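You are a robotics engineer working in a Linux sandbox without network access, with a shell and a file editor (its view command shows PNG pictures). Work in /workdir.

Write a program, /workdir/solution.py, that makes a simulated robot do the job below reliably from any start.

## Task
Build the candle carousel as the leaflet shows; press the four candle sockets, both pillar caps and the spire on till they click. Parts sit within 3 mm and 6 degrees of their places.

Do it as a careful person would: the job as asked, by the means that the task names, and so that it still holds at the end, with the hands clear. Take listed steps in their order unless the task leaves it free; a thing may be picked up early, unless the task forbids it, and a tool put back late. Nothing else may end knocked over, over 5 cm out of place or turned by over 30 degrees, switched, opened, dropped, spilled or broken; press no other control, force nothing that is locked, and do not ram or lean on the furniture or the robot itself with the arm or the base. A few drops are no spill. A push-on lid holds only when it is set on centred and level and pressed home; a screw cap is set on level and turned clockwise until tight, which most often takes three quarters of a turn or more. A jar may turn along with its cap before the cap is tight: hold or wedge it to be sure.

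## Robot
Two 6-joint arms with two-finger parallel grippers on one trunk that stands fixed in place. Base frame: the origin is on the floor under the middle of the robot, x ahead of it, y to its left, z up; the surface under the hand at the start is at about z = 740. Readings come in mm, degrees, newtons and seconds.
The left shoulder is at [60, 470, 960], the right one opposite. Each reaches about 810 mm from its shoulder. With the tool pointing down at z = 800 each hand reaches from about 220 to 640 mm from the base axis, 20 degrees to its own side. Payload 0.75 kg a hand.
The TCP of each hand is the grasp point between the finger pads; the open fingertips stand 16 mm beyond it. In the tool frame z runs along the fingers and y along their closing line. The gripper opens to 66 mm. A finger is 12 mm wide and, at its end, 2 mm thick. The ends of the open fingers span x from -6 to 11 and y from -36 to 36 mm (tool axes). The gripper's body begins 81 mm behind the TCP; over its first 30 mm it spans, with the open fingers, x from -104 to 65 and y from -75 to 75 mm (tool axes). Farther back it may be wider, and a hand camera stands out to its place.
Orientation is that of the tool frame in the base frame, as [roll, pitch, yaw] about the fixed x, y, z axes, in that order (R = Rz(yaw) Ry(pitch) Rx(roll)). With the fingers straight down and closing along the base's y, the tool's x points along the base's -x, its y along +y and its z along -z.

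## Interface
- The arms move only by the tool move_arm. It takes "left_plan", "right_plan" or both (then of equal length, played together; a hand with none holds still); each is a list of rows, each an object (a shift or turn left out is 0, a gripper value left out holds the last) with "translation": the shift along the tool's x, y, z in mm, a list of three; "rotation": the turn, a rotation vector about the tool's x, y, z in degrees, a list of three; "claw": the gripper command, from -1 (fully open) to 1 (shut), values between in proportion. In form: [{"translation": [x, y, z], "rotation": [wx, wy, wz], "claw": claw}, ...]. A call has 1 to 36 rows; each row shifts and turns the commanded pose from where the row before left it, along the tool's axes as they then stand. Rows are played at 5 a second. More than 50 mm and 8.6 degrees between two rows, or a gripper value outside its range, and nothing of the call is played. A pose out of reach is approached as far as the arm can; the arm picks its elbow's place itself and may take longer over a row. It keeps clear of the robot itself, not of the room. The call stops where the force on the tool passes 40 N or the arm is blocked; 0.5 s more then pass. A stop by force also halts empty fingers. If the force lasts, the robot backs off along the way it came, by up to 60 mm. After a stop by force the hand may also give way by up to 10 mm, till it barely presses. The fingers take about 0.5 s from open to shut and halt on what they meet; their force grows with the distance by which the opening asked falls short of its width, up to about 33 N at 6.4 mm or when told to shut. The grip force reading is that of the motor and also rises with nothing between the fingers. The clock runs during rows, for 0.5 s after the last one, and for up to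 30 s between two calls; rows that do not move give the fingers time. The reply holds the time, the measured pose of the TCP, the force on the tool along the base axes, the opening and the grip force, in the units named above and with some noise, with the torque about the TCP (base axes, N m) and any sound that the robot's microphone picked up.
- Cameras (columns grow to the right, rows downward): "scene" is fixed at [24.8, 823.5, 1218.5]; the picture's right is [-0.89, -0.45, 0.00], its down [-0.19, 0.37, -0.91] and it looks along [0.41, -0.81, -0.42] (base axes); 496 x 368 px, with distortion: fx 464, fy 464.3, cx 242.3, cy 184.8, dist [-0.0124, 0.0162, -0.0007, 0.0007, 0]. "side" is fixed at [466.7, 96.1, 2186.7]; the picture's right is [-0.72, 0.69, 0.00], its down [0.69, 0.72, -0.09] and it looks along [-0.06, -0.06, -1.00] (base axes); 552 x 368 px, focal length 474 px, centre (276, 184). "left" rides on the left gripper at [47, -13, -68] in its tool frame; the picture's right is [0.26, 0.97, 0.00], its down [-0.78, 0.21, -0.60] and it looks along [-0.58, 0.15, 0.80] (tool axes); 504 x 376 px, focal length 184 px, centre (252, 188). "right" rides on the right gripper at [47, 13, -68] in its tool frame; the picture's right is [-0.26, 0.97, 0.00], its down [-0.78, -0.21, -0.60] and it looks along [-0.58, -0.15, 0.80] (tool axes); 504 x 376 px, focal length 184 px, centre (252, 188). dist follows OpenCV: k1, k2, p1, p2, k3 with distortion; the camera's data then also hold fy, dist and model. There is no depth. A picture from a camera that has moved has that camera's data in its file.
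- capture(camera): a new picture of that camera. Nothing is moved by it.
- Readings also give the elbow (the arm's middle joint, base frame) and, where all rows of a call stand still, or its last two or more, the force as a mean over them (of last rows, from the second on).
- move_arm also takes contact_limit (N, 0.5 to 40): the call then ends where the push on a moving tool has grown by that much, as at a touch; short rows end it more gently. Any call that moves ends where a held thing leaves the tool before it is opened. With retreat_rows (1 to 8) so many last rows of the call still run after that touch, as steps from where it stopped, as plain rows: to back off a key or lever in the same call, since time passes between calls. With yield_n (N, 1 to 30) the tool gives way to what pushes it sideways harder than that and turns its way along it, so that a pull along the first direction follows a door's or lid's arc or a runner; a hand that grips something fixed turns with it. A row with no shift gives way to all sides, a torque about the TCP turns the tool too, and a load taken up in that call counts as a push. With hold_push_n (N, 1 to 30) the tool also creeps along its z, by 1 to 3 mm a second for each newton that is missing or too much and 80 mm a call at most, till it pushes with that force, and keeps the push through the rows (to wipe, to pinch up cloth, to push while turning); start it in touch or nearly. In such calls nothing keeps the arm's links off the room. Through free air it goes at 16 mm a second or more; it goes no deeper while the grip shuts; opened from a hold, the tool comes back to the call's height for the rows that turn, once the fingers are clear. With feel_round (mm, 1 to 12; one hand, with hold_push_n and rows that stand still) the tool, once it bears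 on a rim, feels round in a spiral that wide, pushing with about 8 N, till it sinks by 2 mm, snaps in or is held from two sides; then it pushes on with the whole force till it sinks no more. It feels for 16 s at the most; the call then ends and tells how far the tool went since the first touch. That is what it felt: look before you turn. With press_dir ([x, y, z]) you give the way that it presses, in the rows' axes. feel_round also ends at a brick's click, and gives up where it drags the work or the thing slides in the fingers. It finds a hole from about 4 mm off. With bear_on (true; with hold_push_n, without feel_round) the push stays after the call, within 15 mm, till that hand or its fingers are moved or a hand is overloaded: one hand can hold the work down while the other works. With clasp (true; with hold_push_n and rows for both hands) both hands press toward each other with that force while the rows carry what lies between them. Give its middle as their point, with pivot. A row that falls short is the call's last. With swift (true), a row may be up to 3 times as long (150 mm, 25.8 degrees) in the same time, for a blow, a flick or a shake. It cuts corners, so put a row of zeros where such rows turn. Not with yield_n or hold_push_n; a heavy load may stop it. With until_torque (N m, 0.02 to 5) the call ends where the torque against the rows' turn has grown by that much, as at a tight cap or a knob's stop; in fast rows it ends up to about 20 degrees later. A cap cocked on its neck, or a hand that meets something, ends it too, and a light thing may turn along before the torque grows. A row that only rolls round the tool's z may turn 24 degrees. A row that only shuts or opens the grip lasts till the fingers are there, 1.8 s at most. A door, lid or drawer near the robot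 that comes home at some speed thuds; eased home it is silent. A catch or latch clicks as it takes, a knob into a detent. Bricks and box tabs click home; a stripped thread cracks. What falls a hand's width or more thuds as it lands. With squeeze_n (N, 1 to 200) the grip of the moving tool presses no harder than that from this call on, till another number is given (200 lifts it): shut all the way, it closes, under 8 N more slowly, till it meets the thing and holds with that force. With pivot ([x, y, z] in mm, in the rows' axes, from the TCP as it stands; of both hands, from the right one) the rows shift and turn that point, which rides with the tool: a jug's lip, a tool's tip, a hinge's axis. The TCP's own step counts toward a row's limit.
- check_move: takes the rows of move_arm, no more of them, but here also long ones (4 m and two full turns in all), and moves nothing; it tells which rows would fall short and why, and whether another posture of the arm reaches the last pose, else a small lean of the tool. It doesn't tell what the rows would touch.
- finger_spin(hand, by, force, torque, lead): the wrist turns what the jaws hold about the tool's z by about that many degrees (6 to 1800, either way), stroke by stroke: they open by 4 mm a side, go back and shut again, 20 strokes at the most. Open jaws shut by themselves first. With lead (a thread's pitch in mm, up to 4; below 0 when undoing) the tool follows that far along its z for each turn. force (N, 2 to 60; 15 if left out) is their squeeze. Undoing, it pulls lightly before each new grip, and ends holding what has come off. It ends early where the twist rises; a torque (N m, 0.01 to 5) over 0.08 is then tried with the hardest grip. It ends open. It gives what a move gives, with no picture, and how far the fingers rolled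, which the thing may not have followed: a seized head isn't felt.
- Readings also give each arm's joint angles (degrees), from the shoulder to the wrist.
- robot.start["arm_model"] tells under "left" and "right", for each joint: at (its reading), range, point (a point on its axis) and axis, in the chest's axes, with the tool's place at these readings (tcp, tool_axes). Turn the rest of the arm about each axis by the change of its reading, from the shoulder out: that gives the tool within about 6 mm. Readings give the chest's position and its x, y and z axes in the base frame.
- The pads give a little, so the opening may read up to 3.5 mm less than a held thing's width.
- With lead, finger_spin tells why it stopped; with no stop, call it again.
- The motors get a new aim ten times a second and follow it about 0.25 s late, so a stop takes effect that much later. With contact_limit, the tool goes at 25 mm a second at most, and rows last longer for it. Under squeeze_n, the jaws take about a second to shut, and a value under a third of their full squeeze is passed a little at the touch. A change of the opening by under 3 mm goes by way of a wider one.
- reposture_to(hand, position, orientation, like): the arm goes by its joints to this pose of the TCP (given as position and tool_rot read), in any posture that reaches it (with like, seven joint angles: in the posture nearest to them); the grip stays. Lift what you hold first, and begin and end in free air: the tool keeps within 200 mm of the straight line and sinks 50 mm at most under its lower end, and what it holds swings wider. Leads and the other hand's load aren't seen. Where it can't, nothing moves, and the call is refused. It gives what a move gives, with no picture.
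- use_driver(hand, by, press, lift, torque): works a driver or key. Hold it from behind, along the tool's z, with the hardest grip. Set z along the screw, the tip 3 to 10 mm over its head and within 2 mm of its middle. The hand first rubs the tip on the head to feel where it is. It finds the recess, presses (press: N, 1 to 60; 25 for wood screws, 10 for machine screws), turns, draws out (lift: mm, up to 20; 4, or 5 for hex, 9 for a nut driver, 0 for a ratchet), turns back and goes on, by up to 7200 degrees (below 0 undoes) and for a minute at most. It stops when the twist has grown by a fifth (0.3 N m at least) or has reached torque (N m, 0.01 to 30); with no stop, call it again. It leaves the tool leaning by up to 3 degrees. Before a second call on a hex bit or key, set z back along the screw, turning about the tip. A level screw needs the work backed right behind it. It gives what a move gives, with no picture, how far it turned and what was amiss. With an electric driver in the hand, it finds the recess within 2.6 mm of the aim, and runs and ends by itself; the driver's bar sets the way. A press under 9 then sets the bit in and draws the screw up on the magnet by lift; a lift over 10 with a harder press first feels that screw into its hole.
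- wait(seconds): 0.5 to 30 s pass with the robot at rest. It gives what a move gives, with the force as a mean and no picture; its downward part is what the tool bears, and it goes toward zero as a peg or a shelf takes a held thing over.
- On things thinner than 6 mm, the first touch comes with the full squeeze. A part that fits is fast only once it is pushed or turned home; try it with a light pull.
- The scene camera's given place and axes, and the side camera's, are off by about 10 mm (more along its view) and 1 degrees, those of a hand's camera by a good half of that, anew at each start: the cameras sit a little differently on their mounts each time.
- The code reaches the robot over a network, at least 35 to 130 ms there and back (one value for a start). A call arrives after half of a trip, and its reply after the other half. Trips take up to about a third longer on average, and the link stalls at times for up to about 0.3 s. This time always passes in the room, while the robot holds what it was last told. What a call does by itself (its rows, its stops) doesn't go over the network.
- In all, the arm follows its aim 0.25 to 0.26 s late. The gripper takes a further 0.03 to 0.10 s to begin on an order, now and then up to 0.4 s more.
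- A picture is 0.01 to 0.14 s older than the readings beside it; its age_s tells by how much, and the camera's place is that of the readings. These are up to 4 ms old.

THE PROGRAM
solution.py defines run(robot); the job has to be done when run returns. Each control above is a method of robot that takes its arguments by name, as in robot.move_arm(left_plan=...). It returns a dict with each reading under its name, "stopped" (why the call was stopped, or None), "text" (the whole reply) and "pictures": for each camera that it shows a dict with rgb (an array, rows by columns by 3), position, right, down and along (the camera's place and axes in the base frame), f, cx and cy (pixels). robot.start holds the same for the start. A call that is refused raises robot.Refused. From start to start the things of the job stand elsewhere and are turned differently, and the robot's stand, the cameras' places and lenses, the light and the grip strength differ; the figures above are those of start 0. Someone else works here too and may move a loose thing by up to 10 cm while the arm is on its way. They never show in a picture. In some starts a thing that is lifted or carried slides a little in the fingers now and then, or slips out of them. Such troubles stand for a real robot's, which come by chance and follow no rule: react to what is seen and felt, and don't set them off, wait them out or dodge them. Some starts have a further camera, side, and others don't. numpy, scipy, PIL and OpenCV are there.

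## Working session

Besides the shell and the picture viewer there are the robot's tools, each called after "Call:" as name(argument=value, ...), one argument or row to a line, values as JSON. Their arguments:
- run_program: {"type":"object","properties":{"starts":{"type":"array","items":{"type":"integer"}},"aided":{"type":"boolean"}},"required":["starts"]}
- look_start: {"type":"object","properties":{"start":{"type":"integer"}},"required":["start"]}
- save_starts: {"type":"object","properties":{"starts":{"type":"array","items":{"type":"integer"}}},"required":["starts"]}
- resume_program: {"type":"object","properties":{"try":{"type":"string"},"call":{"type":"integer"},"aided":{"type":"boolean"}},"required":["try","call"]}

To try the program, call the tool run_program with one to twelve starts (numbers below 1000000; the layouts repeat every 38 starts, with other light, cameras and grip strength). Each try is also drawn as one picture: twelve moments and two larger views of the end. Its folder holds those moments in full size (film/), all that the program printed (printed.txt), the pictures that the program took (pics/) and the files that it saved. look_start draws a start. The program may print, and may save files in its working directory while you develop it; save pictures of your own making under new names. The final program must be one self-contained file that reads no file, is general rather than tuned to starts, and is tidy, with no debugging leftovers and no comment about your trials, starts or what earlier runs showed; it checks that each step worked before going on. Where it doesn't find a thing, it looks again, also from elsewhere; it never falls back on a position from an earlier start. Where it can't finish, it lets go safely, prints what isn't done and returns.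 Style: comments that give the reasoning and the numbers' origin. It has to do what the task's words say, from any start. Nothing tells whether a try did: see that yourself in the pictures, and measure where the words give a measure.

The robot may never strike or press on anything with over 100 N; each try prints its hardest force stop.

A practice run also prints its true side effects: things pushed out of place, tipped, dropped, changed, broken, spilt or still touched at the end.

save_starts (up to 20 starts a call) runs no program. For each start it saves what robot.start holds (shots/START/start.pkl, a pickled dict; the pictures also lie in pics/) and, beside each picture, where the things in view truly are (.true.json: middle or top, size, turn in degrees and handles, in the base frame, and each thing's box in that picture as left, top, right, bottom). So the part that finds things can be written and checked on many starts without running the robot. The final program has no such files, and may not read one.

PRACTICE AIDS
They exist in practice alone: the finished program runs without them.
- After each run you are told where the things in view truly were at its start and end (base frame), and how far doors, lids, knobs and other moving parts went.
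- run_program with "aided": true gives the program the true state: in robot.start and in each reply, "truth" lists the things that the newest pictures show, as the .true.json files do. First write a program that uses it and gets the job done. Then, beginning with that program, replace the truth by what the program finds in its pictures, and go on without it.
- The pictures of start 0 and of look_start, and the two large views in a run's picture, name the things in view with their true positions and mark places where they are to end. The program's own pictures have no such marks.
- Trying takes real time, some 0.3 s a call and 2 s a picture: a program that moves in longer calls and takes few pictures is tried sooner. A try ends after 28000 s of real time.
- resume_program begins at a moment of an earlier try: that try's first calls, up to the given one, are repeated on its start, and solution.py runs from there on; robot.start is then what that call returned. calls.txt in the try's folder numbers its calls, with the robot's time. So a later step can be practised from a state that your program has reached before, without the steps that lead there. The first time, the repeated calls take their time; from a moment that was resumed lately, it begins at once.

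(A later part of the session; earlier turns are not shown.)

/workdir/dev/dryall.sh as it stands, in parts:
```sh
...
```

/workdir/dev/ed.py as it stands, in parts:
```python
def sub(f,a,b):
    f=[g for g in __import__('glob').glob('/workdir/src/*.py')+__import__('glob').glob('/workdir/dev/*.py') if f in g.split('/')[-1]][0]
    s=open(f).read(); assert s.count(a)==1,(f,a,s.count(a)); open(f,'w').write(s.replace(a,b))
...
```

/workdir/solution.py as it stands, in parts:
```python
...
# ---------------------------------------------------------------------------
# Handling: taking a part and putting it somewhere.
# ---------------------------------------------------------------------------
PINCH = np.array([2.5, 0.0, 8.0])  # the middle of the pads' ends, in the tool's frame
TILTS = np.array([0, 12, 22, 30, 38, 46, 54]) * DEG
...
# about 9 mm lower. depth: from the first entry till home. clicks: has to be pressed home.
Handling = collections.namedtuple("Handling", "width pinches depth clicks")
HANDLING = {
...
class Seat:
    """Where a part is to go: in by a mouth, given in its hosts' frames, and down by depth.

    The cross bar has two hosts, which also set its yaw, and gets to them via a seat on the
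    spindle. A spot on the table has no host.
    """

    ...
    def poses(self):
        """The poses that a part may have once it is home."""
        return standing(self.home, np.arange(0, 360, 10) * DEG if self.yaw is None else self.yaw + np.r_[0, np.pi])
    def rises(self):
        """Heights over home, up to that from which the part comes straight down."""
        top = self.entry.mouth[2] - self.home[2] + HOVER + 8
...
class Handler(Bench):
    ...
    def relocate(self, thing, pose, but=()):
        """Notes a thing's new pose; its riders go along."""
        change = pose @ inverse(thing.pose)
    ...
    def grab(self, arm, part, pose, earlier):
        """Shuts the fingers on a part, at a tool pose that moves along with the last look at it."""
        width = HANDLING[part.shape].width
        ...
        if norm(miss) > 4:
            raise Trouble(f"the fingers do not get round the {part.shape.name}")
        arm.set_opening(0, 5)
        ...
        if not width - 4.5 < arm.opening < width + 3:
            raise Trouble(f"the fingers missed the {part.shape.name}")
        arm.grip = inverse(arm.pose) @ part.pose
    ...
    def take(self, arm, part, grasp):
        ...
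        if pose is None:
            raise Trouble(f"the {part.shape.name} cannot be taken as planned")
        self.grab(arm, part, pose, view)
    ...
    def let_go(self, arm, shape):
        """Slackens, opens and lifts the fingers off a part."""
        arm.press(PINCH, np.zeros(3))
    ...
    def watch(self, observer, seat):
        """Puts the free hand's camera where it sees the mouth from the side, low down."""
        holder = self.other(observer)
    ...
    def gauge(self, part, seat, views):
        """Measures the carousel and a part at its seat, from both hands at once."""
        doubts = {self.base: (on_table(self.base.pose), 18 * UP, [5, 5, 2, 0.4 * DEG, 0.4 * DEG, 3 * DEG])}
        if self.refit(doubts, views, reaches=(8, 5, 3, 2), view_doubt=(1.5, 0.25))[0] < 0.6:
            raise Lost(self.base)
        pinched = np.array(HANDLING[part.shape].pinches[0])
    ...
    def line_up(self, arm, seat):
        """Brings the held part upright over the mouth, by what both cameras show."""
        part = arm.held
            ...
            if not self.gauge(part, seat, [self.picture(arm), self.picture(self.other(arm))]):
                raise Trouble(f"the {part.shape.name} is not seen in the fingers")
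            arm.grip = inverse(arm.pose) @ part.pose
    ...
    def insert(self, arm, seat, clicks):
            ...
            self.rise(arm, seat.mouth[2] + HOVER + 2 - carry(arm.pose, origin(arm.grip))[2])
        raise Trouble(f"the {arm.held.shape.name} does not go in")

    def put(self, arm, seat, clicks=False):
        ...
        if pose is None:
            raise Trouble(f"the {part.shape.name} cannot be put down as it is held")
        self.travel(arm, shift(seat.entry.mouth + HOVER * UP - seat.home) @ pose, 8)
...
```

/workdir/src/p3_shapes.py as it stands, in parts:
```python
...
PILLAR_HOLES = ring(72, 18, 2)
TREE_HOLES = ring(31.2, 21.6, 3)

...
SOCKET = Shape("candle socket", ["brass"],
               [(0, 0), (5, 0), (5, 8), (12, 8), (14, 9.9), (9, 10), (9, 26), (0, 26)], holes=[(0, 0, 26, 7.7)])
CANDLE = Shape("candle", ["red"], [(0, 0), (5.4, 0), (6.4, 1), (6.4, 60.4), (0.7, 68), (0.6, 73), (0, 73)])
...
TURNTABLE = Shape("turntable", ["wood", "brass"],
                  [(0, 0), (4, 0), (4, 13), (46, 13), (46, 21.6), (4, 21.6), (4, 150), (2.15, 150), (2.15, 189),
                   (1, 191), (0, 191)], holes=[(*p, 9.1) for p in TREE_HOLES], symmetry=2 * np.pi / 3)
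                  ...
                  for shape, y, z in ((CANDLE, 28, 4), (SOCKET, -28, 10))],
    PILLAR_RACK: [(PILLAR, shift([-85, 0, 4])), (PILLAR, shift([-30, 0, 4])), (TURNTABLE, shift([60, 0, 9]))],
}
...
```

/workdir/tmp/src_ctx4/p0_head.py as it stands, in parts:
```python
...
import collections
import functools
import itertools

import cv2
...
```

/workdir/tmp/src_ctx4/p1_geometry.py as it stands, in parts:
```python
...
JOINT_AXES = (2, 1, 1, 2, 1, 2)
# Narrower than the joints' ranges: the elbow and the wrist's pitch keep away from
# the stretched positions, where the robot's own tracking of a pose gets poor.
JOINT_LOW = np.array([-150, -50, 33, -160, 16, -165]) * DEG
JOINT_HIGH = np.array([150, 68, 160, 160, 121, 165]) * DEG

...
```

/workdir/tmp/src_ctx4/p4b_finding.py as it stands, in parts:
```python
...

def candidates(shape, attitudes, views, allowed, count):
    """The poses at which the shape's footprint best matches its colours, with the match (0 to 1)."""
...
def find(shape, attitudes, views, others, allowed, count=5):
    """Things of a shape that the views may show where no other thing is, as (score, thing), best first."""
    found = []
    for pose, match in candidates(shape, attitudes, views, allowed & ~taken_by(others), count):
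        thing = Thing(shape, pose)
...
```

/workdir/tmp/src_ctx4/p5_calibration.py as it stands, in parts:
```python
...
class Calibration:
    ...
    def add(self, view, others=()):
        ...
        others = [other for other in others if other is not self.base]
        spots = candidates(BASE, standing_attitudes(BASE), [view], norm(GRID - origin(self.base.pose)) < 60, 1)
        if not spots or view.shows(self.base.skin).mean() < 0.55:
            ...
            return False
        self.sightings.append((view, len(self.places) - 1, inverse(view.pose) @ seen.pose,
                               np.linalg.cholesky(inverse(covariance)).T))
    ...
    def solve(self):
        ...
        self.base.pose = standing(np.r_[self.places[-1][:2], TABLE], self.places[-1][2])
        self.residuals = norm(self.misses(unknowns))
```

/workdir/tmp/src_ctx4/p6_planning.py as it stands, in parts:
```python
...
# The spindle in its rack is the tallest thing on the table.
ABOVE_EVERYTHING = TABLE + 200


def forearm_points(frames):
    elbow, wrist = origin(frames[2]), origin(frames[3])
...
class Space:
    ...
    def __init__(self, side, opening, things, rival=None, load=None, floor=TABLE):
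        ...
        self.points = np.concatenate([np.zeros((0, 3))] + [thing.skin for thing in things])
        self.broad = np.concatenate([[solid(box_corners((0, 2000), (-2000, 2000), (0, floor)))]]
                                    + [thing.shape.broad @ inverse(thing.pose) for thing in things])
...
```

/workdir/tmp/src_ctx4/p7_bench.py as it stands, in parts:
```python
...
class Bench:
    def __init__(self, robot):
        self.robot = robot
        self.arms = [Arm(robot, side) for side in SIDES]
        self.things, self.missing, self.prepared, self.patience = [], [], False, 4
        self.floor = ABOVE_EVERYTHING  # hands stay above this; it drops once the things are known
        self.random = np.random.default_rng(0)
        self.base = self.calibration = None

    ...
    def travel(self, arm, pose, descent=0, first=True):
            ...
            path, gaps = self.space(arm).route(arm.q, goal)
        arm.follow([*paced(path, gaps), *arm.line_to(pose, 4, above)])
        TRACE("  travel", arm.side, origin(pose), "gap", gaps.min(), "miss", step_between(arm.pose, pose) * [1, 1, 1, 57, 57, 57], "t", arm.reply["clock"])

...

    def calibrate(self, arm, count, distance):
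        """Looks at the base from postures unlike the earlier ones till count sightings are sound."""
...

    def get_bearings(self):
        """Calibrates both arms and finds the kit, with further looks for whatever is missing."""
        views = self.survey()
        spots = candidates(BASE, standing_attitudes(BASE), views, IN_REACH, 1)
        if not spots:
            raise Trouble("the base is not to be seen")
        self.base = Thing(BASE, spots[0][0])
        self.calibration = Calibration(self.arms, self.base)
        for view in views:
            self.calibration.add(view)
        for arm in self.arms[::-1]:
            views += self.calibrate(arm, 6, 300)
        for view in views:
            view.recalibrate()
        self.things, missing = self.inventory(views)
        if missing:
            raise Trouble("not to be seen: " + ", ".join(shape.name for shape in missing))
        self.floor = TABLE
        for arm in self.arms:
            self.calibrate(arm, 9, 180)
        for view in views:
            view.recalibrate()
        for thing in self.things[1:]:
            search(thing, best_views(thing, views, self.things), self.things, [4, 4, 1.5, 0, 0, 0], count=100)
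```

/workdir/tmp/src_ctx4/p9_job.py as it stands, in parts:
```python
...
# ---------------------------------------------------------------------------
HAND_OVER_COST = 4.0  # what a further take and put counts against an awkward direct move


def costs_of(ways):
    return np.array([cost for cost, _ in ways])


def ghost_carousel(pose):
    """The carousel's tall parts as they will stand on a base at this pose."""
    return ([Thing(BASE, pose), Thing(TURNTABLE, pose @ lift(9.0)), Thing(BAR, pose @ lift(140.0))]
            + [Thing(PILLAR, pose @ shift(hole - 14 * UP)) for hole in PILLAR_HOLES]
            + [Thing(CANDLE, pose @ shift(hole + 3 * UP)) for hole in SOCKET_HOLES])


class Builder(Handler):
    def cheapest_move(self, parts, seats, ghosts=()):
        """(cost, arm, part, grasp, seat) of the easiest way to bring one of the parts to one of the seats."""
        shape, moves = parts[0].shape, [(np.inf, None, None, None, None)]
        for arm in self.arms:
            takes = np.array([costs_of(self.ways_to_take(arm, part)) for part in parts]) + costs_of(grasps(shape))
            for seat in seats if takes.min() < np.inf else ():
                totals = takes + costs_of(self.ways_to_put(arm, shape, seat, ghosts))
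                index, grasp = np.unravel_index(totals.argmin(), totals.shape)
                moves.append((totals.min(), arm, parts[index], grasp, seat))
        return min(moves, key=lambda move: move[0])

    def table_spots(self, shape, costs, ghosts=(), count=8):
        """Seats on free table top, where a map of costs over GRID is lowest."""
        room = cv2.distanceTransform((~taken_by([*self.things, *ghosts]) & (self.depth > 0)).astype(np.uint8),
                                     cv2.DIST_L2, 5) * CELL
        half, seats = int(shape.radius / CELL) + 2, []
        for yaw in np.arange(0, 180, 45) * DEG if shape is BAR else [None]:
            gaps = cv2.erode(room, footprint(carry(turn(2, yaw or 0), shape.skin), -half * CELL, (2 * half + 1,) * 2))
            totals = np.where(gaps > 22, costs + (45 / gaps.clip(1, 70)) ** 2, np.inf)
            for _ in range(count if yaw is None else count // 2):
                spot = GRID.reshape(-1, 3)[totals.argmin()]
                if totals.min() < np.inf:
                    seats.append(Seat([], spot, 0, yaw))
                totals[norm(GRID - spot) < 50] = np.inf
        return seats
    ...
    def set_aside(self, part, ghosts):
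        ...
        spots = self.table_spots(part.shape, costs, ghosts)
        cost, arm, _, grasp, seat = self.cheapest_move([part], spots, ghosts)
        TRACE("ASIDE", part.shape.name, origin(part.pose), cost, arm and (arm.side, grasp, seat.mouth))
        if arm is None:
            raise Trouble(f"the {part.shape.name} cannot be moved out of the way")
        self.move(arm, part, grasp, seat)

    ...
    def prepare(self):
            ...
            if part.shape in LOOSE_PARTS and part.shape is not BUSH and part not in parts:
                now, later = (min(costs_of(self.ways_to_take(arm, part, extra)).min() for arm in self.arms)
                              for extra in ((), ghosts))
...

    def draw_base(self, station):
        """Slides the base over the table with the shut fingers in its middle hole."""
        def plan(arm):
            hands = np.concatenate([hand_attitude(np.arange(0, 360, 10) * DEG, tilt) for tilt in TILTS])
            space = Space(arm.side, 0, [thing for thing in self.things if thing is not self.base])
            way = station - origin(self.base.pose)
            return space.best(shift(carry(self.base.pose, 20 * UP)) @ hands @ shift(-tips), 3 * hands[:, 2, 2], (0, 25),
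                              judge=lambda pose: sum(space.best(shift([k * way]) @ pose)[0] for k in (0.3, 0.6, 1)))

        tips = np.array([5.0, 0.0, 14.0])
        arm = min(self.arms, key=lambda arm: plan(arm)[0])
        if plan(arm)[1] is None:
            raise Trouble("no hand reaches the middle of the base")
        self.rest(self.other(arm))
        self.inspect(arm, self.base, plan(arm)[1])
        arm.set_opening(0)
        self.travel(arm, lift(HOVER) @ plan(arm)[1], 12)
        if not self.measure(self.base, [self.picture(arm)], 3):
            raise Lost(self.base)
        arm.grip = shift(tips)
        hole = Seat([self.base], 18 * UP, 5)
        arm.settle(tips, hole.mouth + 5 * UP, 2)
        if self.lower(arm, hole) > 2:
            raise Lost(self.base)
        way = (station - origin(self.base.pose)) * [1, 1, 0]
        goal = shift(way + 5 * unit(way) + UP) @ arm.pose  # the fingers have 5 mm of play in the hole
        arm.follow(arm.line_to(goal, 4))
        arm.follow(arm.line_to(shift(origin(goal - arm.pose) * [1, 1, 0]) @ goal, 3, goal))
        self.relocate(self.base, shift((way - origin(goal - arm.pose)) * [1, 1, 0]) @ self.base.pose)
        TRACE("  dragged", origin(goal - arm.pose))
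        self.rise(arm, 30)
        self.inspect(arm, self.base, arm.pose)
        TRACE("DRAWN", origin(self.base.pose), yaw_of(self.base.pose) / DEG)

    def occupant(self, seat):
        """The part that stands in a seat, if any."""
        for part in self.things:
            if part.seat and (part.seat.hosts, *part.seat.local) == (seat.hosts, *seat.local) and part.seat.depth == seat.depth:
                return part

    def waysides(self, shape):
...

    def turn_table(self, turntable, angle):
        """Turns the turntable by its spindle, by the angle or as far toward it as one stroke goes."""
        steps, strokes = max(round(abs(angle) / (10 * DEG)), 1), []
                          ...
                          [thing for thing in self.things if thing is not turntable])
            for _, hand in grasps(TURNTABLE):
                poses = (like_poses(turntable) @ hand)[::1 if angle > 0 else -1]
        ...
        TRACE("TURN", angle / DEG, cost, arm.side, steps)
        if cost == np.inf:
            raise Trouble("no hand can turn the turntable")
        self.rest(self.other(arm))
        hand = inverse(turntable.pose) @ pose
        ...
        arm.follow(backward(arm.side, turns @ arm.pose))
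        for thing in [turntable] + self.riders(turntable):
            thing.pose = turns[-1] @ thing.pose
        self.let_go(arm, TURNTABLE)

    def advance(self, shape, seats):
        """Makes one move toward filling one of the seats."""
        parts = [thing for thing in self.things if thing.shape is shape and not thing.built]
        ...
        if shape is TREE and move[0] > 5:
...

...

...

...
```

View /workdir/tmp/a.png

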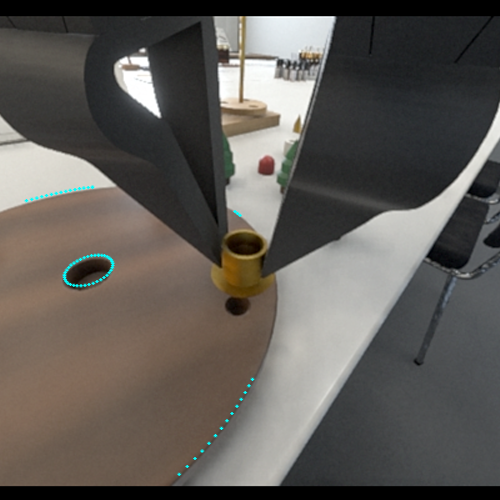

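```bash
cd /workdir; python - <<'E'
import sys; sys.path.insert(0,'dev')
from ed import *
sub('p3','(14, 9.9), (9, 10), (9, 26)','(14, 9.9), (9, 9.9), (9, 26)')
sub('p3','TREE_HOLES = ring(31.2, 21.6, 3)','TREE_HOLES = ring(31.2, 23, 3)')
sub('p3','[(0, 0), (4, 0), (4, 13), (46, 13), (46, 21.6), (4, 21.6), (4, 150), (2.15, 150), (2.15, 189),','[(0, 0), (4, 0), (4, 14.6), (46, 14.6), (46, 23), (4, 23), (4, 151), (2.15, 151), (2.15, 189),')
sub('p3','(TURNTABLE, shift([60, 0, 9]))','(TURNTABLE, shift([60, 0, 8]))')
sub('p1','''# Narrower than the joints' ranges: the elbow and the wrist's pitch keep away from
# the stretched positions, where the robot's own tracking of a pose gets poor.
JOINT_LOW = np.array([-150, -50, 33, -160, 16, -165]) * DEG
JOINT_HIGH = np.array([150, 68, 160, 160, 121, 165]) * DEG''','''# Narrower than the joints' ranges: the waist keeps the forearm off the trunk, and the elbow
# and the wrist's pitch avoid the stretched positions, where the robot tracks a pose poorly.
JOINT_LOW = np.array([-75, -50, 38, -160, 16, -165]) * DEG
JOINT_HIGH = np.array([75, 68, 160, 160, 121, 165]) * DEG''')
sub('p6','''ABOVE_EVERYTHING = TABLE + 200
''','''ABOVE_EVERYTHING = TABLE + 200
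# Within this the robot's guard against meeting its own body cuts moves short.
TRUNK = solid(box_corners((-200, 160), (-340, 340), (0, 1400)))
''')
sub('p6','[[solid(box_corners((0, 2000), (-2000, 2000), (0, floor)))]]','[[TRUNK, solid(box_corners((0, 2000), (-2000, 2000), (0, floor)))]]')
E
cat > src/p2_arm.py <<'E'

# ---------------------------------------------------------------------------
# One arm. Its readings are off by a fixed angle in each joint, and each joint is
# a soft spring with dry friction, so all aims are worked out joint by joint.
# ---------------------------------------------------------------------------
# Joint springs in N mm per radian. They give the 0.15 N/mm sideways and 0.7 N/mm
# downwards with which the tool yields.
STIFFNESS = np.array([43, 265, 227, 78, 37, 10.4]) * 1000
# The share of the way to its aim that a joint at rest creeps during one call.
CREEP = np.array([0.2, 0.02, 0.25, 0.05, 0.3, 0.3])
# Each call lands about 0.55 mm off along each axis; these six shifts have that spread.
SCATTER = 0.95 * np.r_[np.eye(3), -np.eye(3)]
FULL_OPENING = 66
ROWS_PER_CALL = 36


class Trouble(Exception):
    """A step did not work out; the caller may look again and retry."""


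class GiveUp(Exception):
    """The job cannot be finished."""


class Lost(Trouble):
    """A thing is not where it was thought to be."""

    def __init__(self, thing):
        super().__init__(f"the {thing.shape.name} is not where it was")
        self.thing = thing


def shoulder_load(q):
    return max(np.sin(q[1] + 0.2), -0.3)


def sag(q):
    """How far gravity takes each joint beyond its aim."""
    return np.array([0, 0.58 + 0.88 * shoulder_load(q), 0.45, 0, 0.1, 0]) * DEG


def slack(q):
    """How far friction lets each joint stay behind, either way."""
    return np.array([0.15, 0.58 + 0.48 * shoulder_load(q), 0.45, 0.17, 0.25, 0.17]) * DEG


class Arm:
    def __init__(self, robot, side, arms):
        self.robot, self.side, self.arms = robot, side, arms
        self.errors = np.zeros(12)  # six joint offsets, then the camera's shift and turn
        self.way = np.ones(6)       # the direction in which each joint last moved
        self.bias = np.zeros(6)     # what sag() lacks in the present posture
        self.held = None
        self.grip = None            # pose of the held thing in the tool's frame
        self.clicked = False
        self.read(robot.start)
        self.aim = self.reading - sag(self.q)

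    @property
    def q(self):
        return self.reading + self.errors[:6]

    @property
    def pose(self):
        return forward(self.side, self.q)

    @property
    def pull(self):
        """How far each joint would move on if it had no friction and touched nothing."""
        return self.aim + sag(self.q) + self.bias - self.reading

    def mirrored(self, angles):
        """The robot counts its three roll joints the other way round on the left."""
        return angles * np.where(np.array(JOINT_AXES) == 2, -SIDES[self.side], 1)

    def read(self, reply):
        """Takes over a reply. The tool's place refines the joint angles, rounded to 0.1 degree."""
        q = self.mirrored(np.delete(reply[self.side + "_joint angles"], 2) * DEG)
        rotation = Rotation.from_euler("xyz", reply[self.side + "_tool_rot"], degrees=True)
        told = shift(reply[self.side + "_position"]) @ spin(rotation.as_rotvec())
        noise = np.r_[[0.08] * 3, [0.06 * DEG] * 3, [0.03 * DEG] * 6]
        slopes = np.r_[jacobian(self.side, q, origin(told)), np.eye(6)]
        misses = np.r_[step_between(forward(self.side, q), told), np.zeros(6)]
        self.reading = q + np.linalg.lstsq(slopes / noise[:, None], misses / noise, rcond=None)[0]
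        self.opening, self.force = reply[self.side + "_grip_width"], norm(reply[self.side + "_force"])

    def command(self, control, **arguments):
        """Calls one of the robot's controls. The idle arm is read too, since it creeps."""
        reply = control(**arguments)
        for arm in self.arms:
            arm.read(reply)
        for sound in re.findall(r"snap|click|pop", str(reply.get("heard"))):
            self.clicked = sound != "pop"  # a pop is a click that has come undone
        return reply

    def anchor(self):
        """Rows are relative, so this tells the robot our aim outright: stay where you are."""
        aim = self.reading - sag(self.q)
        pose = forward(self.side, aim)
        with contextlib.suppress(self.robot.Refused):
            self.command(self.robot.reposture_to, hand=self.side, position=origin(pose).tolist(),
                         orientation=Rotation.from_matrix(pose[:3, :3]).as_euler("xyz", degrees=True).tolist(),
                         like=np.insert(self.mirrored(aim) / DEG, 2, 0).tolist())
            self.aim, self.bias = aim, np.zeros(6)

    def play(self, aims, openings=()):
        """Sends joint aims as rows, one each where the rows' size limits allow."""
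        rows, marks = [], [self.aim]
        for aim in aims:
            stride = step_between(forward(self.side, marks[-1]), forward(self.side, aim))
            count = int(max(norm(stride[:3]) / 44, norm(stride[3:]) / (7.5 * DEG))) + 1
            marks.extend(np.linspace(marks[-1], aim, count + 1)[1:])
        poses = forward(self.side, marks)
        for before, after in zip(poses, poses[1:]):
            step = step_between(np.eye(4), inverse(before) @ after)
            rows.append({"translation": step[:3].tolist(), "rotation": (step[3:] / DEG).tolist()})
        for row, width in zip(rows, openings):
            row["claw"] = float(np.clip(1 - 2 * width / FULL_OPENING, -1, 1))
        for first in range(0, len(rows), ROWS_PER_CALL):
            plan = rows[first:first + ROWS_PER_CALL]
            stopped = self.command(self.robot.move_arm, **{self.side + "_plan": plan})["stopped"]
            self.aim = marks[first + len(plan)]
            # The hardest press winds a joint up by 4 degrees; more means that rows were cut short.
            if stopped or (abs(self.pull) > slack(self.q) + 6 * DEG).any():
                for arm in self.arms:  # a stop makes the robot aim both arms where they are
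                    arm.aim = arm.reading
                    arm.anchor()
                raise Trouble(f"the {self.side} arm did not get there: {stopped or 'it fell short'}")

    def follow(self, path):
        """Moves through true joint angles, taking up each joint's slack where it reverses."""
        aims, last = [], self.q
        for q in path:
            moving = abs(q - last) > 0.04 * DEG
            self.way = np.where(moving, np.sign(q - last), self.way)
            last = np.where(moving, q, last)
            aims.append(q - self.errors[:6] - sag(q) + self.way * slack(q))
        self.play(aims + aims[-1:])
        self.bias += self.way * slack(self.q) - self.pull

    def line_to(self, goal, stride, start=None):
        """Joint angles along a straight line, about stride mm apart, easing in and out."""
        start = self.pose if start is None else start
        step = step_between(start, goal)
        count = int((norm(step[:3]) + 150 * norm(step[3:])) / stride) + 2
        shares = (1 - np.cos(np.linspace(0, np.pi, count + 1)[1:])) / 2
        return backward(self.side, nudged(start, shares[:, None] * step))

    def set_opening(self, width, rows=1):
        """Moves the fingers alone, spread over so many rows."""
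        self.play([self.aim] * (rows + 2), np.linspace(self.opening, width, rows + 1)[1:])

    def inch(self, point, target, free=True):
        """One small pure shift that, in free air, should bring a point of the tool to a target.

        A row that turns the tool lands a few tenths of a degree off, a pure shift does not.
        The shift is picked by predicting which joints it will carry out of their slack.
        """
        want, before, play = target - carry(self.pose, point), self.reading, slack(self.q)
        per_mm = inverse(jacobian(self.side, self.aim, origin(forward(self.side, self.aim))))[:, :3]
        effect = jacobian(self.side, self.q, carry(self.pose, point))[:3]
        step = want
        for span in (10, 4, 1.6, 0.6, 0.2):
            steps = step + span * box_corners(*[np.linspace(-1, 1, 11)] * 3)
            pulls = self.pull + (steps[:, None] + SCATTER) @ per_mm.T
            misses = np.clip(CREEP * pulls, pulls - play, pulls + play) @ effect.T - want
            costs = (norm(misses * [1, 1, 0.5]) ** 2).mean(1) + (0.08 * norm(steps - want)) ** 2
            step = steps[costs.argmin()]
        shares = np.linspace(0, 1, int(norm(step) / 3) + 3)[1:, None]
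        self.play(backward(self.side, shift(shares * step) @ forward(self.side, self.aim)))
        moved = abs(self.reading - before) > 0.06 * DEG + CREEP * play
        self.way = np.where(moved, np.sign(self.reading - before), self.way)
        if free:  # a joint that has moved is at one end of its slack, and no joint is beyond an end
            self.bias += 0.6 * (np.where(moved, self.way * play, self.pull.clip(-play, play)) - self.pull)
        miss = target - carry(self.pose, point)
        TRACE("    inch", self.side, "want", want, "step", step, "miss", miss)
        return miss

    def settle(self, point, target, tolerance):
        """Inches till a point of the tool is over its target and about level with it."""
        miss = target - carry(self.pose, point)
        for _ in range(5):
            if norm(miss * [1, 1, 0.5]) < tolerance:
                break
            miss = self.inch(point, target)
        return miss

    def press(self, point, force, track):
        """Bears down by so many N more at a point of the tool, keeping it plumb under the pose track.

        Winding up each joint's spring, unlike a deeper aim, does not also bend the wrist.
        """
        wound = -force * jacobian(self.side, self.q, carry(self.pose, point))[2] / STIFFNESS
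        astray = self.q - backward(self.side, lift(origin(self.pose - track)[2]) @ track)
        self.play(np.linspace(self.aim, self.aim + wound - 0.8 * astray, 3)[1:])

    def relax(self):
        """Takes all push off the joints without moving them."""
        self.bias = np.zeros(6)
        self.play(np.linspace(self.aim, self.aim - self.pull, 4)[1:])

E
python - <<'E'
import sys; sys.path.insert(0,'/workdir/dev')
from ed import *
sub('p0','import functools\nimport itertools\n','import contextlib\nimport functools\nimport itertools\nimport re\n')
# finding: lying attitudes, surfaces
sub('p4b','''def candidates(''','''def fallen_attitudes(shape):
    """For each way in which a shape can lie on its side, its attitudes with the middle over the origin."""
    if shape is BAR:
        return [standing_attitudes(BAR) @ lift(10.75) @ turn(0, np.pi / 2) @ shift(-BAR.middle)]
    side = np.c_[norm(shape.skin[:, :2]), shape.skin[:, 2]].round(1)
    weight = np.r_[0, np.average(side[:, 1], weights=side[:, 0])]
    corners = cv2.approxPolyDP(cv2.convexHull(np.r_[side, side * [-1, 1]].astype(np.float32)), 0.3, True)[:, 0]
    ways = []
    for a, b in zip(corners, np.roll(corners, -1, 0)):
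        out, up = unit(b - a)[::-1] * [1, -1]
        if out > 0.1 and -2 < (weight - a) @ unit(b - a) < norm(b - a) + 2:
            pose = lift(a @ [out, up]) @ turn(1, np.arctan2(out, -up))
            ways.append(turn(2, np.arange(0, 360, 10) * DEG) @ shift(carry(pose, shape.middle) * [-1, 0, 0]) @ pose)
    return ways


def candidates(''')
sub('p4b','''    found = []
    for pose, match in candidates(shape, attitudes, views, allowed & ~taken_by(others), count):''','''    found, level = [], carry(attitudes[0], shape.skin)[:, 2].min()
    taken = taken_by([other for other in others if other.skin[:, 2].max() > TABLE + level + 6])
    for pose, match in candidates(shape, attitudes, views, allowed & ~taken, count):''')
sub('p5','norm(GRID - origin(self.base.pose)) < 60, 1)','norm(GRID - origin(self.base.pose)) < 130, 1)')
sub('p5','''        self.sightings.append((view, len''','''        # With six sightings an arm is right to a few mm, so a larger miss is a base that was moved.
        if len(self.views(view.arm)) >= 6 and norm(origin(seen.pose - self.base.pose)[:2]) > 18:
            self.base.pose = on_table(seen.pose)
            self.base_moved()
        self.sightings.append((view, len''')
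sub('p5','''        self.residuals = norm(self.misses(unknowns))
''','')
# bench
sub('p7','''        self.arms = [Arm(robot, side) for side in SIDES]
        self.things, self.missing, self.prepared, self.patience = [], [], False, 4
''','''        self.arms = []
        self.arms += [Arm(robot, side, self.arms) for side in SIDES]
        self.things = []
''')
sub('p7','self.base = self.calibration = None','self.base = self.calibration = self.depth = None')
sub('p7','''        arm.follow([*paced(path, gaps), *arm.line_to(pose, 4, above)])''','''        arm.anchor()
        arm.follow([*paced(path, gaps), *arm.line_to(pose, 4, above)])''')
sub('p7',''', "t", arm.reply["clock"])''',')')
sub('p7','''    def calibrate(self, arm, count, distance):''','''    def look_around(self, place, count=2):
        """Pictures of the table around a place, from high up, by each free hand that gets there."""
        def sameness(eyes, _):
            earlier = [origin(view.pose) for view in views] + [place]
            return -cdist(eyes, earlier).min(1).clip(0, 200) / 50 - 6 * unit(eyes - place)[:, 2]

        place, views = np.r_[place[:2], TABLE], []
        points = place + np.r_[ring(100, 15, 8), ring(35, 15, 4)]
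        for arm in self.arms:
            if not arm.held and norm((place - shoulder(arm.side))[:2]) < 800:
                with contextlib.suppress(Trouble):
                    for _ in range(count):
                        views.append(self.look_from(arm, self.viewpoint(arm, points, 300, sameness, 30)))
        return views

    def calibrate(self, arm, count, distance):''')
between('p7','    def get_bearings(self):','','''    def get_bearings(self):
        """Calibrates both arms and finds the kit, with further looks for whatever is missing."""
        self.things, self.floor = [], ABOVE_EVERYTHING
        views = self.survey()
        spots = candidates(BASE, standing_attitudes(BASE), views, IN_REACH, 1)
        if not spots:
            views += self.look_around(np.array([550.0, 0.0]))
            spots = candidates(BASE, standing_attitudes(BASE), views, IN_REACH, 1)
        if not spots:
            raise Trouble("the base is not to be seen")
        self.base = Thing(BASE, spots[0][0])
        self.calibration = Calibration(self.arms, self.base)
        for view in views:
            self.calibration.add(view)
        for arm in self.arms[::-1]:
            views += self.calibrate(arm, 6, 300)
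        for view in views:
            view.recalibrate()
        things, missing = self.inventory(views)
        if missing:
            for place in box_corners((400, 580), (-350, 0, 350), [TABLE]):
                views += self.look_around(place, 1)
            things, missing = self.inventory(views)
        if missing:
            raise Trouble("not to be seen: " + ", ".join(shape.name for shape in missing))
        self.things, self.floor = things, TABLE
        for arm in self.arms:
            with contextlib.suppress(Trouble):  # close sightings only refine the calibration
                self.calibrate(arm, 9, 180)
        for view in views:
            view.recalibrate()
        for thing in self.things[1:]:
            search(thing, best_views(thing, views, self.things), self.things, [4, 4, 1.5, 0, 0, 0], count=100)

''')
E
grep -h "measure spire 0.28\|measure pillar.* 0.21\|measure candle.* 0.19" -B2 runs/014_*/trace.txt | cut -c1-100; grep -l "measure spire 0.28" runs/014_*/trace.txt;  grep -l "measure pillar.* 0.21" runs/014_*/trace.txt; grep -l "measure candle.* 0.19" runs/014_*/trace.txt
```

```text
   measure pillar rack 0.57 [-0.2 0.6 -0.5]
   fit pillar rack [-0.0 0.3 -0.0 0.0 -0.2 0.1] [96.7]
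   measure candle socket 0.19 [-1.3 2.0 0.1]
--
  travel right [586.5 -229.4 866.3] gap 7.63 miss [0.5 1.1 -1.5 0.1 0.3 0.1] t 999.50
  #129 right
   measure pillar 0.21 [0.9 1.0 0.1]
--
  travel right [478.3 -71.1 843.7] gap 39.09 miss [-0.5 -2.1 1.6 0.1 0.1 -0.2] t 208.50
  #27 right
   measure spire 0.28 [-1.4 1.1 0.1]
runs/014_start7/trace.txt
runs/014_start3/trace.txt
runs/014_start0/trace.txt
```

```bash
cd /workdir; python - <<'E'
import sys; sys.path.insert(0,'dev')
from lab import *
ims=[]
for run,name,ns,half in (('014_start7','spire',(27,28),35),('014_start3','pillar',(128,129),95)):
    L=load(run)
    for n in ns:
        e=L[n]; v=vw(e); T=things_of(L[n+1] if n==ns[0] else e); p=origin(forward(e['h'],e['reading'][e['h']]))
        t=min([t for t in T if t.shape.name==name],key=lambda t:norm(t.middle-p))
        ims.append(draw(v,[t],T,size=300,around=t.middle,half=half*v.focal/norm(t.middle-origin(v.pose))))
sheet(ims,4)
E
```

```text
(no output)
```

View /workdir/tmp/a.png

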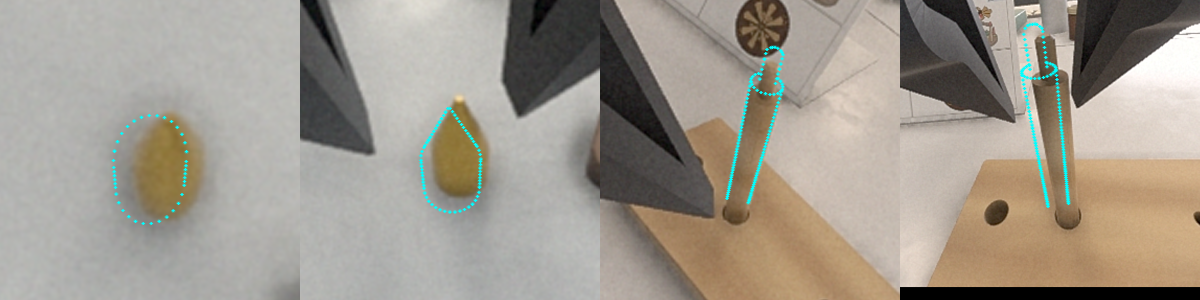

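```bash
cd /workdir; python - <<'E'
import sys; sys.path.insert(0,'dev')
from lab import *
ims=[]
for run,name,n,half in (('014_start7','spire',27,35),('014_start3','pillar',128,95)):
    L=load(run); e=L[n]; v=vw(e); v2=vw(L[n+1]); T=things_of(e); p=origin(forward(e['h'],L[n+1]['reading'][e['h']]))
    t=min([t for t in T if t.shape.name==name],key=lambda t:norm(t.middle-p)); p0=t.pose.copy(); print(origin(p0), [(x['name'],x['centre'],x['tilt']) for x in e['truth'] if x['name']=='pillar'], [(x['name'],x['centre'],x['tilt']) for x in L[10]['truth'] if x['name']=='pillar'])
    for V,cnt,sp in (([v],300,10),([v],2000,10),([v2],2000,12),([v2,v],2000,12)):
        t.pose=p0.copy(); s=search(t,V,T,[sp,sp,1,0,0,0],count=cnt); d=origin(t.pose-p0)
        c=fit({t:(t.pose,0*UP,[3,3,1.5,.02,.02,0])},V,T)[0]; print(name,len(V),cnt,round(s,2),d,c,origin(t.pose-p0),lean(t.pose)/DEG)
        ims.append(draw(V[-1],[t],T,size=240,around=t.middle,half=half*v.focal/norm(t.middle-origin(V[-1].pose))))
sheet(ims,4)
E
```

```text
[461.48 -80.88 738.77] [('pillar', [606.0, -92.0, 818.0], 0), ('pillar', [604.0, -147.0, 818.0], 0)] [('pillar', [606.0, -92.0, 818.0], 0), ('pillar', [604.0, -147.0, 818.0], 0)]
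spire 1 300 0.28 [-1.44  1.13  0.14] [0.45] [-2.25  1.57  0.27] 0.05146051626770905
spire 1 2000 0.28 [-1.41  1.14  0.03] [0.4] [-2.26  1.58  0.27] 0.1037831897560016
spire 1 2000 0.46 [ 2.54  0.12 -0.64] [0.94] [ 1.78 -0.11  0.38] 0.6184213454353672
spire 2 2000 0.4 [ 2.65  0.16 -0.78] [0.9] [ 1.61 -0.16  0.75] 0.14897110876741324
[ 584.59 -237.96  744.8 ] [('pillar', [477.0, 74.0, 819.0], 0), ('pillar', [585.0, -240.0, 818.0], 0)] [('pillar', [584.0, -185.0, 818.0], 0), ('pillar', [587.0, -240.0, 818.0], 0)]
pillar 1 300 0.43 [ 4.09 10.67 -0.1 ] [0.75] [ 3.35 10.44  0.96] 0.9279140385374806
pillar 1 2000 0.43 [ 3.97 10.59  0.05] [0.78] [ 3.22 10.29  1.16] 0.9514955773533887
pillar 1 2000 0.47 [-0.58  3.72 -0.83] [0.82] [-1.6   2.97  0.64] 1.0458756902134863
pillar 2 2000 0.43 [-3.13  3.18  0.29] [0.79] [-2.83  2.68  0.52] 0.36188208018975676
```

View /workdir/tmp/a.png

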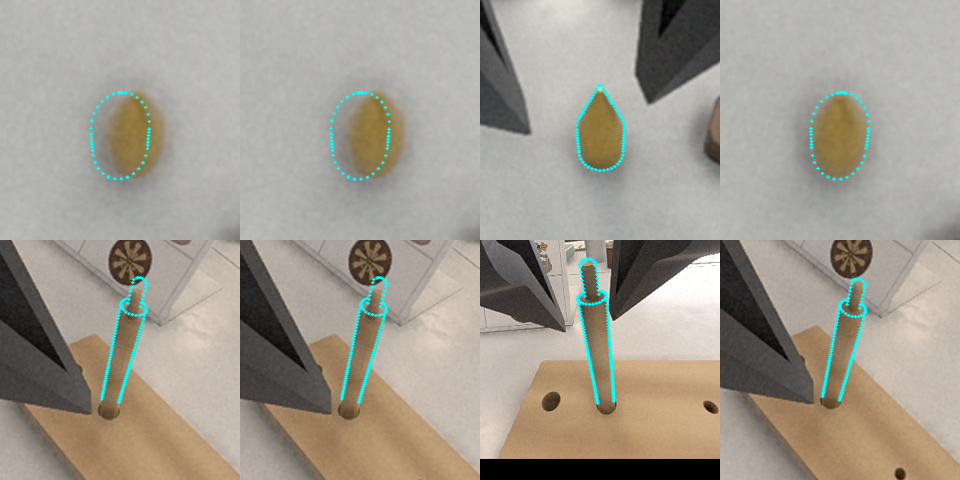

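```bash
cd /workdir; cat > src/p8_handling.py <<'E'

# ---------------------------------------------------------------------------
# Handling: taking a part and putting it somewhere.
# ---------------------------------------------------------------------------
PINCH = np.array([2.5, 0.0, 8.0])  # the middle of the pads' ends, in the tool's frame
FINGERTIPS = box_corners((-1, 7), [0], [16])
TILTS = np.array([0, 12, 22, 30, 38, 46, 54]) * DEG
FALLEN_TILTS = np.array([-70, -54, -46, -38, 62, 70, 80, 92, 106, 122]) * DEG  # only for a part on its side
FINGER_ROOM = 16  # how much wider than a part the fingers come and go
HOVER = 7.0       # a part is lined up this far over the mouth that it is to enter

# width: between the pads. pinches: where on the part, the best first; the fingertips end
# about 9 mm lower. depth: from the first entry till home. clicks: has to be pressed home.
Handling = collections.namedtuple("Handling", "width pinches depth clicks")
HANDLING = {
    SOCKET: Handling(18, [(0, 0, 22.5)], 8, True),
    BUSH: Handling(20, [(0, 0, 22)], 10, False),
    TURNTABLE: Handling(8, [(0, 0, 125), (0, 0, 143)], 11, False),
    TREE: Handling(20.7, [(0, 0, 32)], 6, False),
    PILLAR: Handling(15.8, [(0, 0, 90), (0, 0, 120)], 13, False),
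    CANDLE: Handling(12.8, [(0, 0, 52)], 15, False),
    BAR: Handling(21.5, [(-22, 0, 11.5), (22, 0, 11.5)], 18, False),
    CAP: Handling(19.7, [(0, 0, 13.5)], 8, True),
    FAN: Handling(23.8, [(0, 0, 29)], 40, False),
    SPIRE: Handling(13.8, [(0, 0, 14.5)], 8, True),
}


class Seat:
    """Where a part is to go: in by a mouth, given in its hosts' frames, and down by depth.

    The cross bar has two hosts, which also set its yaw, and gets to them via an entry on the
    spindle. A spot on the table has no host, and a part may lie there, tipped by an angle.
    """

    def __init__(self, hosts, mouth, depth, yaw=None, tip=0.0):
        self.hosts, self.local, self.depth = hosts, np.array(mouth, float), depth
        self.given_yaw, self.tip, self.entry = yaw, tip, self

    def __eq__(self, other):
        return bool(other) and (self.hosts, *self.local, self.depth) == (other.hosts, *other.local, other.depth)

    @property
    def mouth(self):
        return np.mean([carry(host.pose, self.local) for host in self.hosts] or [self.local], axis=0)

    @property
    def yaw(self):
        if len(self.hosts) == 2:
            return bearing(carry(self.hosts[0].pose - self.hosts[1].pose, self.local))
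        return self.given_yaw

    @property
    def home(self):
        return self.mouth - self.depth * UP

    def poses(self):
        """The poses that a part may have once it is home."""
        yaws = np.arange(0, 360, 10 if self.yaw is None else 360 if self.tip else 180) * DEG + (self.yaw or 0)
        return standing(self.home, yaws) @ turn(1, self.tip)

    def rises(self):
        """Heights over home, up to that from which the part comes straight down."""
        top = self.entry.mouth[2] - self.home[2] + HOVER + 8
        return np.linspace(0, top, 2 + int(top / 25))


def has_fallen(thing):
    return lean(thing.pose) > 25 * DEG


def grasps(part):
    """Ways to hold a part, as (cost, the tool's pose in its frame).

    Some tilt lets the hand's camera see under the part; a lot makes the wrist yield.
    """
    return [(0.4 * rank + (abs(tilt) / (26 * DEG) - 1) ** 2, shift(pinch) @ hand_attitude(0, tilt) @ shift(-PINCH))
            for tilt in (np.r_[TILTS, FALLEN_TILTS] if has_fallen(part) else TILTS)
            for rank, pinch in enumerate(HANDLING[part.shape].pinches)]


def like_poses(part):
    """The poses that look the same to the fingers as the part's own, with the pads upright."""
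    if part.shape is BAR:
        return part.pose @ turn(2, np.r_[0, np.pi])
    if lean(part.pose) < 8 * DEG:
        return part.pose @ turn(2, np.arange(0, 360, 10) * DEG)
    return standing(origin(part.pose), bearing(part.pose[:3, 2])) @ turn(1, lean(part.pose)) @ turn(2, np.r_[0, np.pi])


def carrier_of(thing):
    return carrier_of(thing.support) if thing.support else thing


class Handler(Bench):
    def ways(self, arm, shape, poses, hands, rises, obstacles):
        """Per pose of the hand on a shape, the best (cost, tool pose) for holding it at one of the poses."""
        space = Space(arm.side, HANDLING[shape].width + FINGER_ROOM, obstacles)
        ground, found = carry(poses[0], shape.skin)[:, 2].min(), []
        for hand in hands:
            digging = ground + 2 - carry(poses @ hand, FINGERTIPS)[..., 2].min(-1)
            found.append(space.best(lift(digging.clip(0)) @ poses @ hand, rise=rises))
        return found

    def ways_to_take(self, arm, part, hands, ghosts=()):
        obstacles = [thing for thing in (*self.things, *ghosts) if thing is not part]
        rises = part.seat.rises() if part.seat else (0, 15, 30)
        return self.ways(arm, part.shape, like_poses(part), hands, rises, obstacles)

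    def relocate(self, thing, pose):
        """Notes a thing's new pose; its riders go along."""
        change = pose @ inverse(thing.pose)
        for moved in [thing] + riders(thing, self.things):
            moved.pose = change @ moved.pose

    def measure(self, thing, views, spread):
        """Looks for a thing within spread mm of where it was and fits it; false if it is not there."""
        twist, before = (thing.shape.symmetry or 0) / 2, thing.pose
        probe = Thing(thing.shape, thing.pose)
        score = search(probe, views, [other for other in self.things if other is not thing],
                       [spread, spread, 1, 0, 0, spread * DEG * has_fallen(thing)], min(twist, spread * DEG),
                       thing.shape.middle)
        self.relocate(thing, probe.pose)
        leaning = 2 * DEG if thing.support else 0.3 * DEG
        turns = [4 * DEG] * 3 if lean(before) > 8 * DEG else [leaning, leaning, 0.1 * twist]
        doubt = probe.pose, 0 * UP, [spread / 3, spread / 3, 1.5, *turns]
        (confirmed,), _ = fit({thing: doubt}, views, self.things, (5, 3, 2, 1.5))
        TRACE("   measure", thing.shape.name, score, origin(thing.pose - before), confirmed)
        if score > 0.8 * LEAST_SCORE and confirmed > 0.5:
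            return True
        self.relocate(thing, before)
        return False

    def measure_carrier(self, carrier, views):
        """Fits the base or a rack, with all that it carries, as one body; false if it is not there."""
        self.relocate(carrier, on_table(carrier.pose))
        for part in riders(carrier, self.things):
            if part.built:
                self.relocate(part, standing(part.seat.home, yaw_of(part.pose)))
        before = carrier.pose
        doubt = before, 18 * UP, [4, 4, 2, 0.3 * DEG, 0.3 * DEG, 2 * DEG]
        for reaches in ((6, 4, 2), (12, 8, 5, 3, 2), (3, 2, 2)):
            (confirmed,), _ = fit({carrier: doubt}, views, self.things, reaches, (1.5, 0.25), whole=True)
            TRACE("   carrier", step_between(before, carrier.pose) * [1, 1, 1, 57, 57, 57], confirmed)
            if confirmed > 0.5:
                return True
            self.relocate(carrier, before)
            for view in views:
                view.recalibrate()
        return False

    def inspect(self, arm, thing, pose):
        """Measures a thing from near the tool pose that is to take it. Returns the view."""
        def detour(_, postures):
            return norm((postures - backward(arm.side, pose)) * JOINT_LEVERS) / 100

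        points = carry(thing.pose, thing.shape.skin[::len(thing.shape.skin) // 15] * [0.7, 0.7, 1])
        view = self.look_from(arm, self.viewpoint(arm, points, 150 + 0.6 * thing.shape.size, detour, spare=30))
        # In one picture, a carrier tells how far off a slender part is better than the part itself.
        carried = thing.support and self.measure_carrier(carrier_of(thing), [view])
        if not (carried and self.measure(thing, [view], 2) or self.measure(thing, [view], 10)):
            raise Lost(thing)
        return view

    def grab(self, arm, part, pose, earlier):
        """Shuts the fingers on a part, at a tool pose that moves along with the last look at it."""
        width = HANDLING[part.shape].width
        pinched = carry(inverse(part.pose) @ pose, PINCH)
        arm.set_opening(width + FINGER_ROOM)
        self.travel(arm, lift(22.0) @ pose, 8)
        view = self.picture(arm)
        # The new picture has to show it on its own: the part may have been moved since the earlier one.
        if not (self.measure(part, [view], 9) and self.measure(part, [view, earlier], 6)):
            raise Lost(part)
        target = carry(part.pose, pinched)
        arm.follow(arm.line_to(shift(target + 4 * UP - carry(pose, PINCH)) @ pose, 4))
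        if norm(carry(arm.pose, PINCH) - target) > 9 or norm(arm.settle(PINCH, target, 0.8)) > 3.5:
            raise Trouble(f"the fingers do not get round the {part.shape.name}")
        arm.set_opening(0, 5)
        if arm.opening > width:  # the fingers may be late
            arm.set_opening(0)
        TRACE("  shut", arm.opening, "moved", carry(arm.pose, PINCH) - target)
        if not width - 4.5 < arm.opening < width + 2:
            raise Trouble(f"the fingers missed the {part.shape.name}")
        arm.grip = inverse(arm.pose) @ part.pose
        arm.grip[1, 3] -= carry(arm.grip, pinched)[1]  # the pads centre it

    def take(self, arm, part, hand):
        view = self.inspect(arm, part, self.ways_to_take(arm, part, [hand])[0][1])
        (_, pose), = self.ways_to_take(arm, part, [hand])
        if pose is None:
            raise Trouble(f"the {part.shape.name} cannot be taken as planned")
        self.grab(arm, part, pose, view)
        height = part.seat.rises()[-1] if part.seat else 28
        arm.held, part.support, part.seat = part, None, None
        self.rise(arm, height)
        self.check_grip(arm)

    def check_grip(self, arm):
        """Fingers that have shut further than any part is wide have lost theirs."""
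        part = arm.held
        part.pose = arm.pose @ arm.grip
        if arm.opening < 2.5:
            arm.held = arm.grip = None
            self.things.remove(part)
            raise Lost(part)

    def rise(self, arm, height):
        arm.follow(arm.line_to(lift(float(height)) @ arm.pose, 4))

    def let_go(self, arm, shape):
        """Slackens, opens and lifts the fingers off a part."""
        arm.relax()
        if arm.held:
            arm.held.pose = arm.pose @ arm.grip
        arm.held = arm.grip = None
        arm.set_opening(HANDLING[shape].width + FINGER_ROOM, 4)
        self.rise(arm, 25)

    def watch(self, observer, seat):
        """Puts the free hand's camera where it sees the mouth from the side, low down."""
        holder = self.other(observer)
        own_eye = origin(camera_pose(holder.side, holder.reading, holder.errors))

        def wish(eyes, postures):
            rays = unit(eyes - seat.mouth)
            in_line = np.cos(bearing(rays) - bearing(own_eye - seat.mouth))
            way = norm((postures - observer.q) * JOINT_LEVERS)
            return 3 * in_line ** 8 + 0.6 * (1 - in_line ** 2) ** 4 + 6 * (rays[:, 2] - 0.45) ** 2 + way / 600

        mouths = [carry(host.pose, seat.local) for host in seat.hosts]
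        points = np.concatenate([mouth + ring(6, z, 4) for mouth in mouths for z in (1, HOVER, HOVER + 10)])
        self.travel(observer, self.viewpoint(observer, points, 150, wish, 22), first=False)
        if observer.opening < FULL_OPENING - 3:
            observer.set_opening(FULL_OPENING)

    def gauge(self, arm, part, seat):
        """Measures the carousel and a part at its seat, from both hands at once.

        Returns how much of the part was confirmed (0 to 1).
        """
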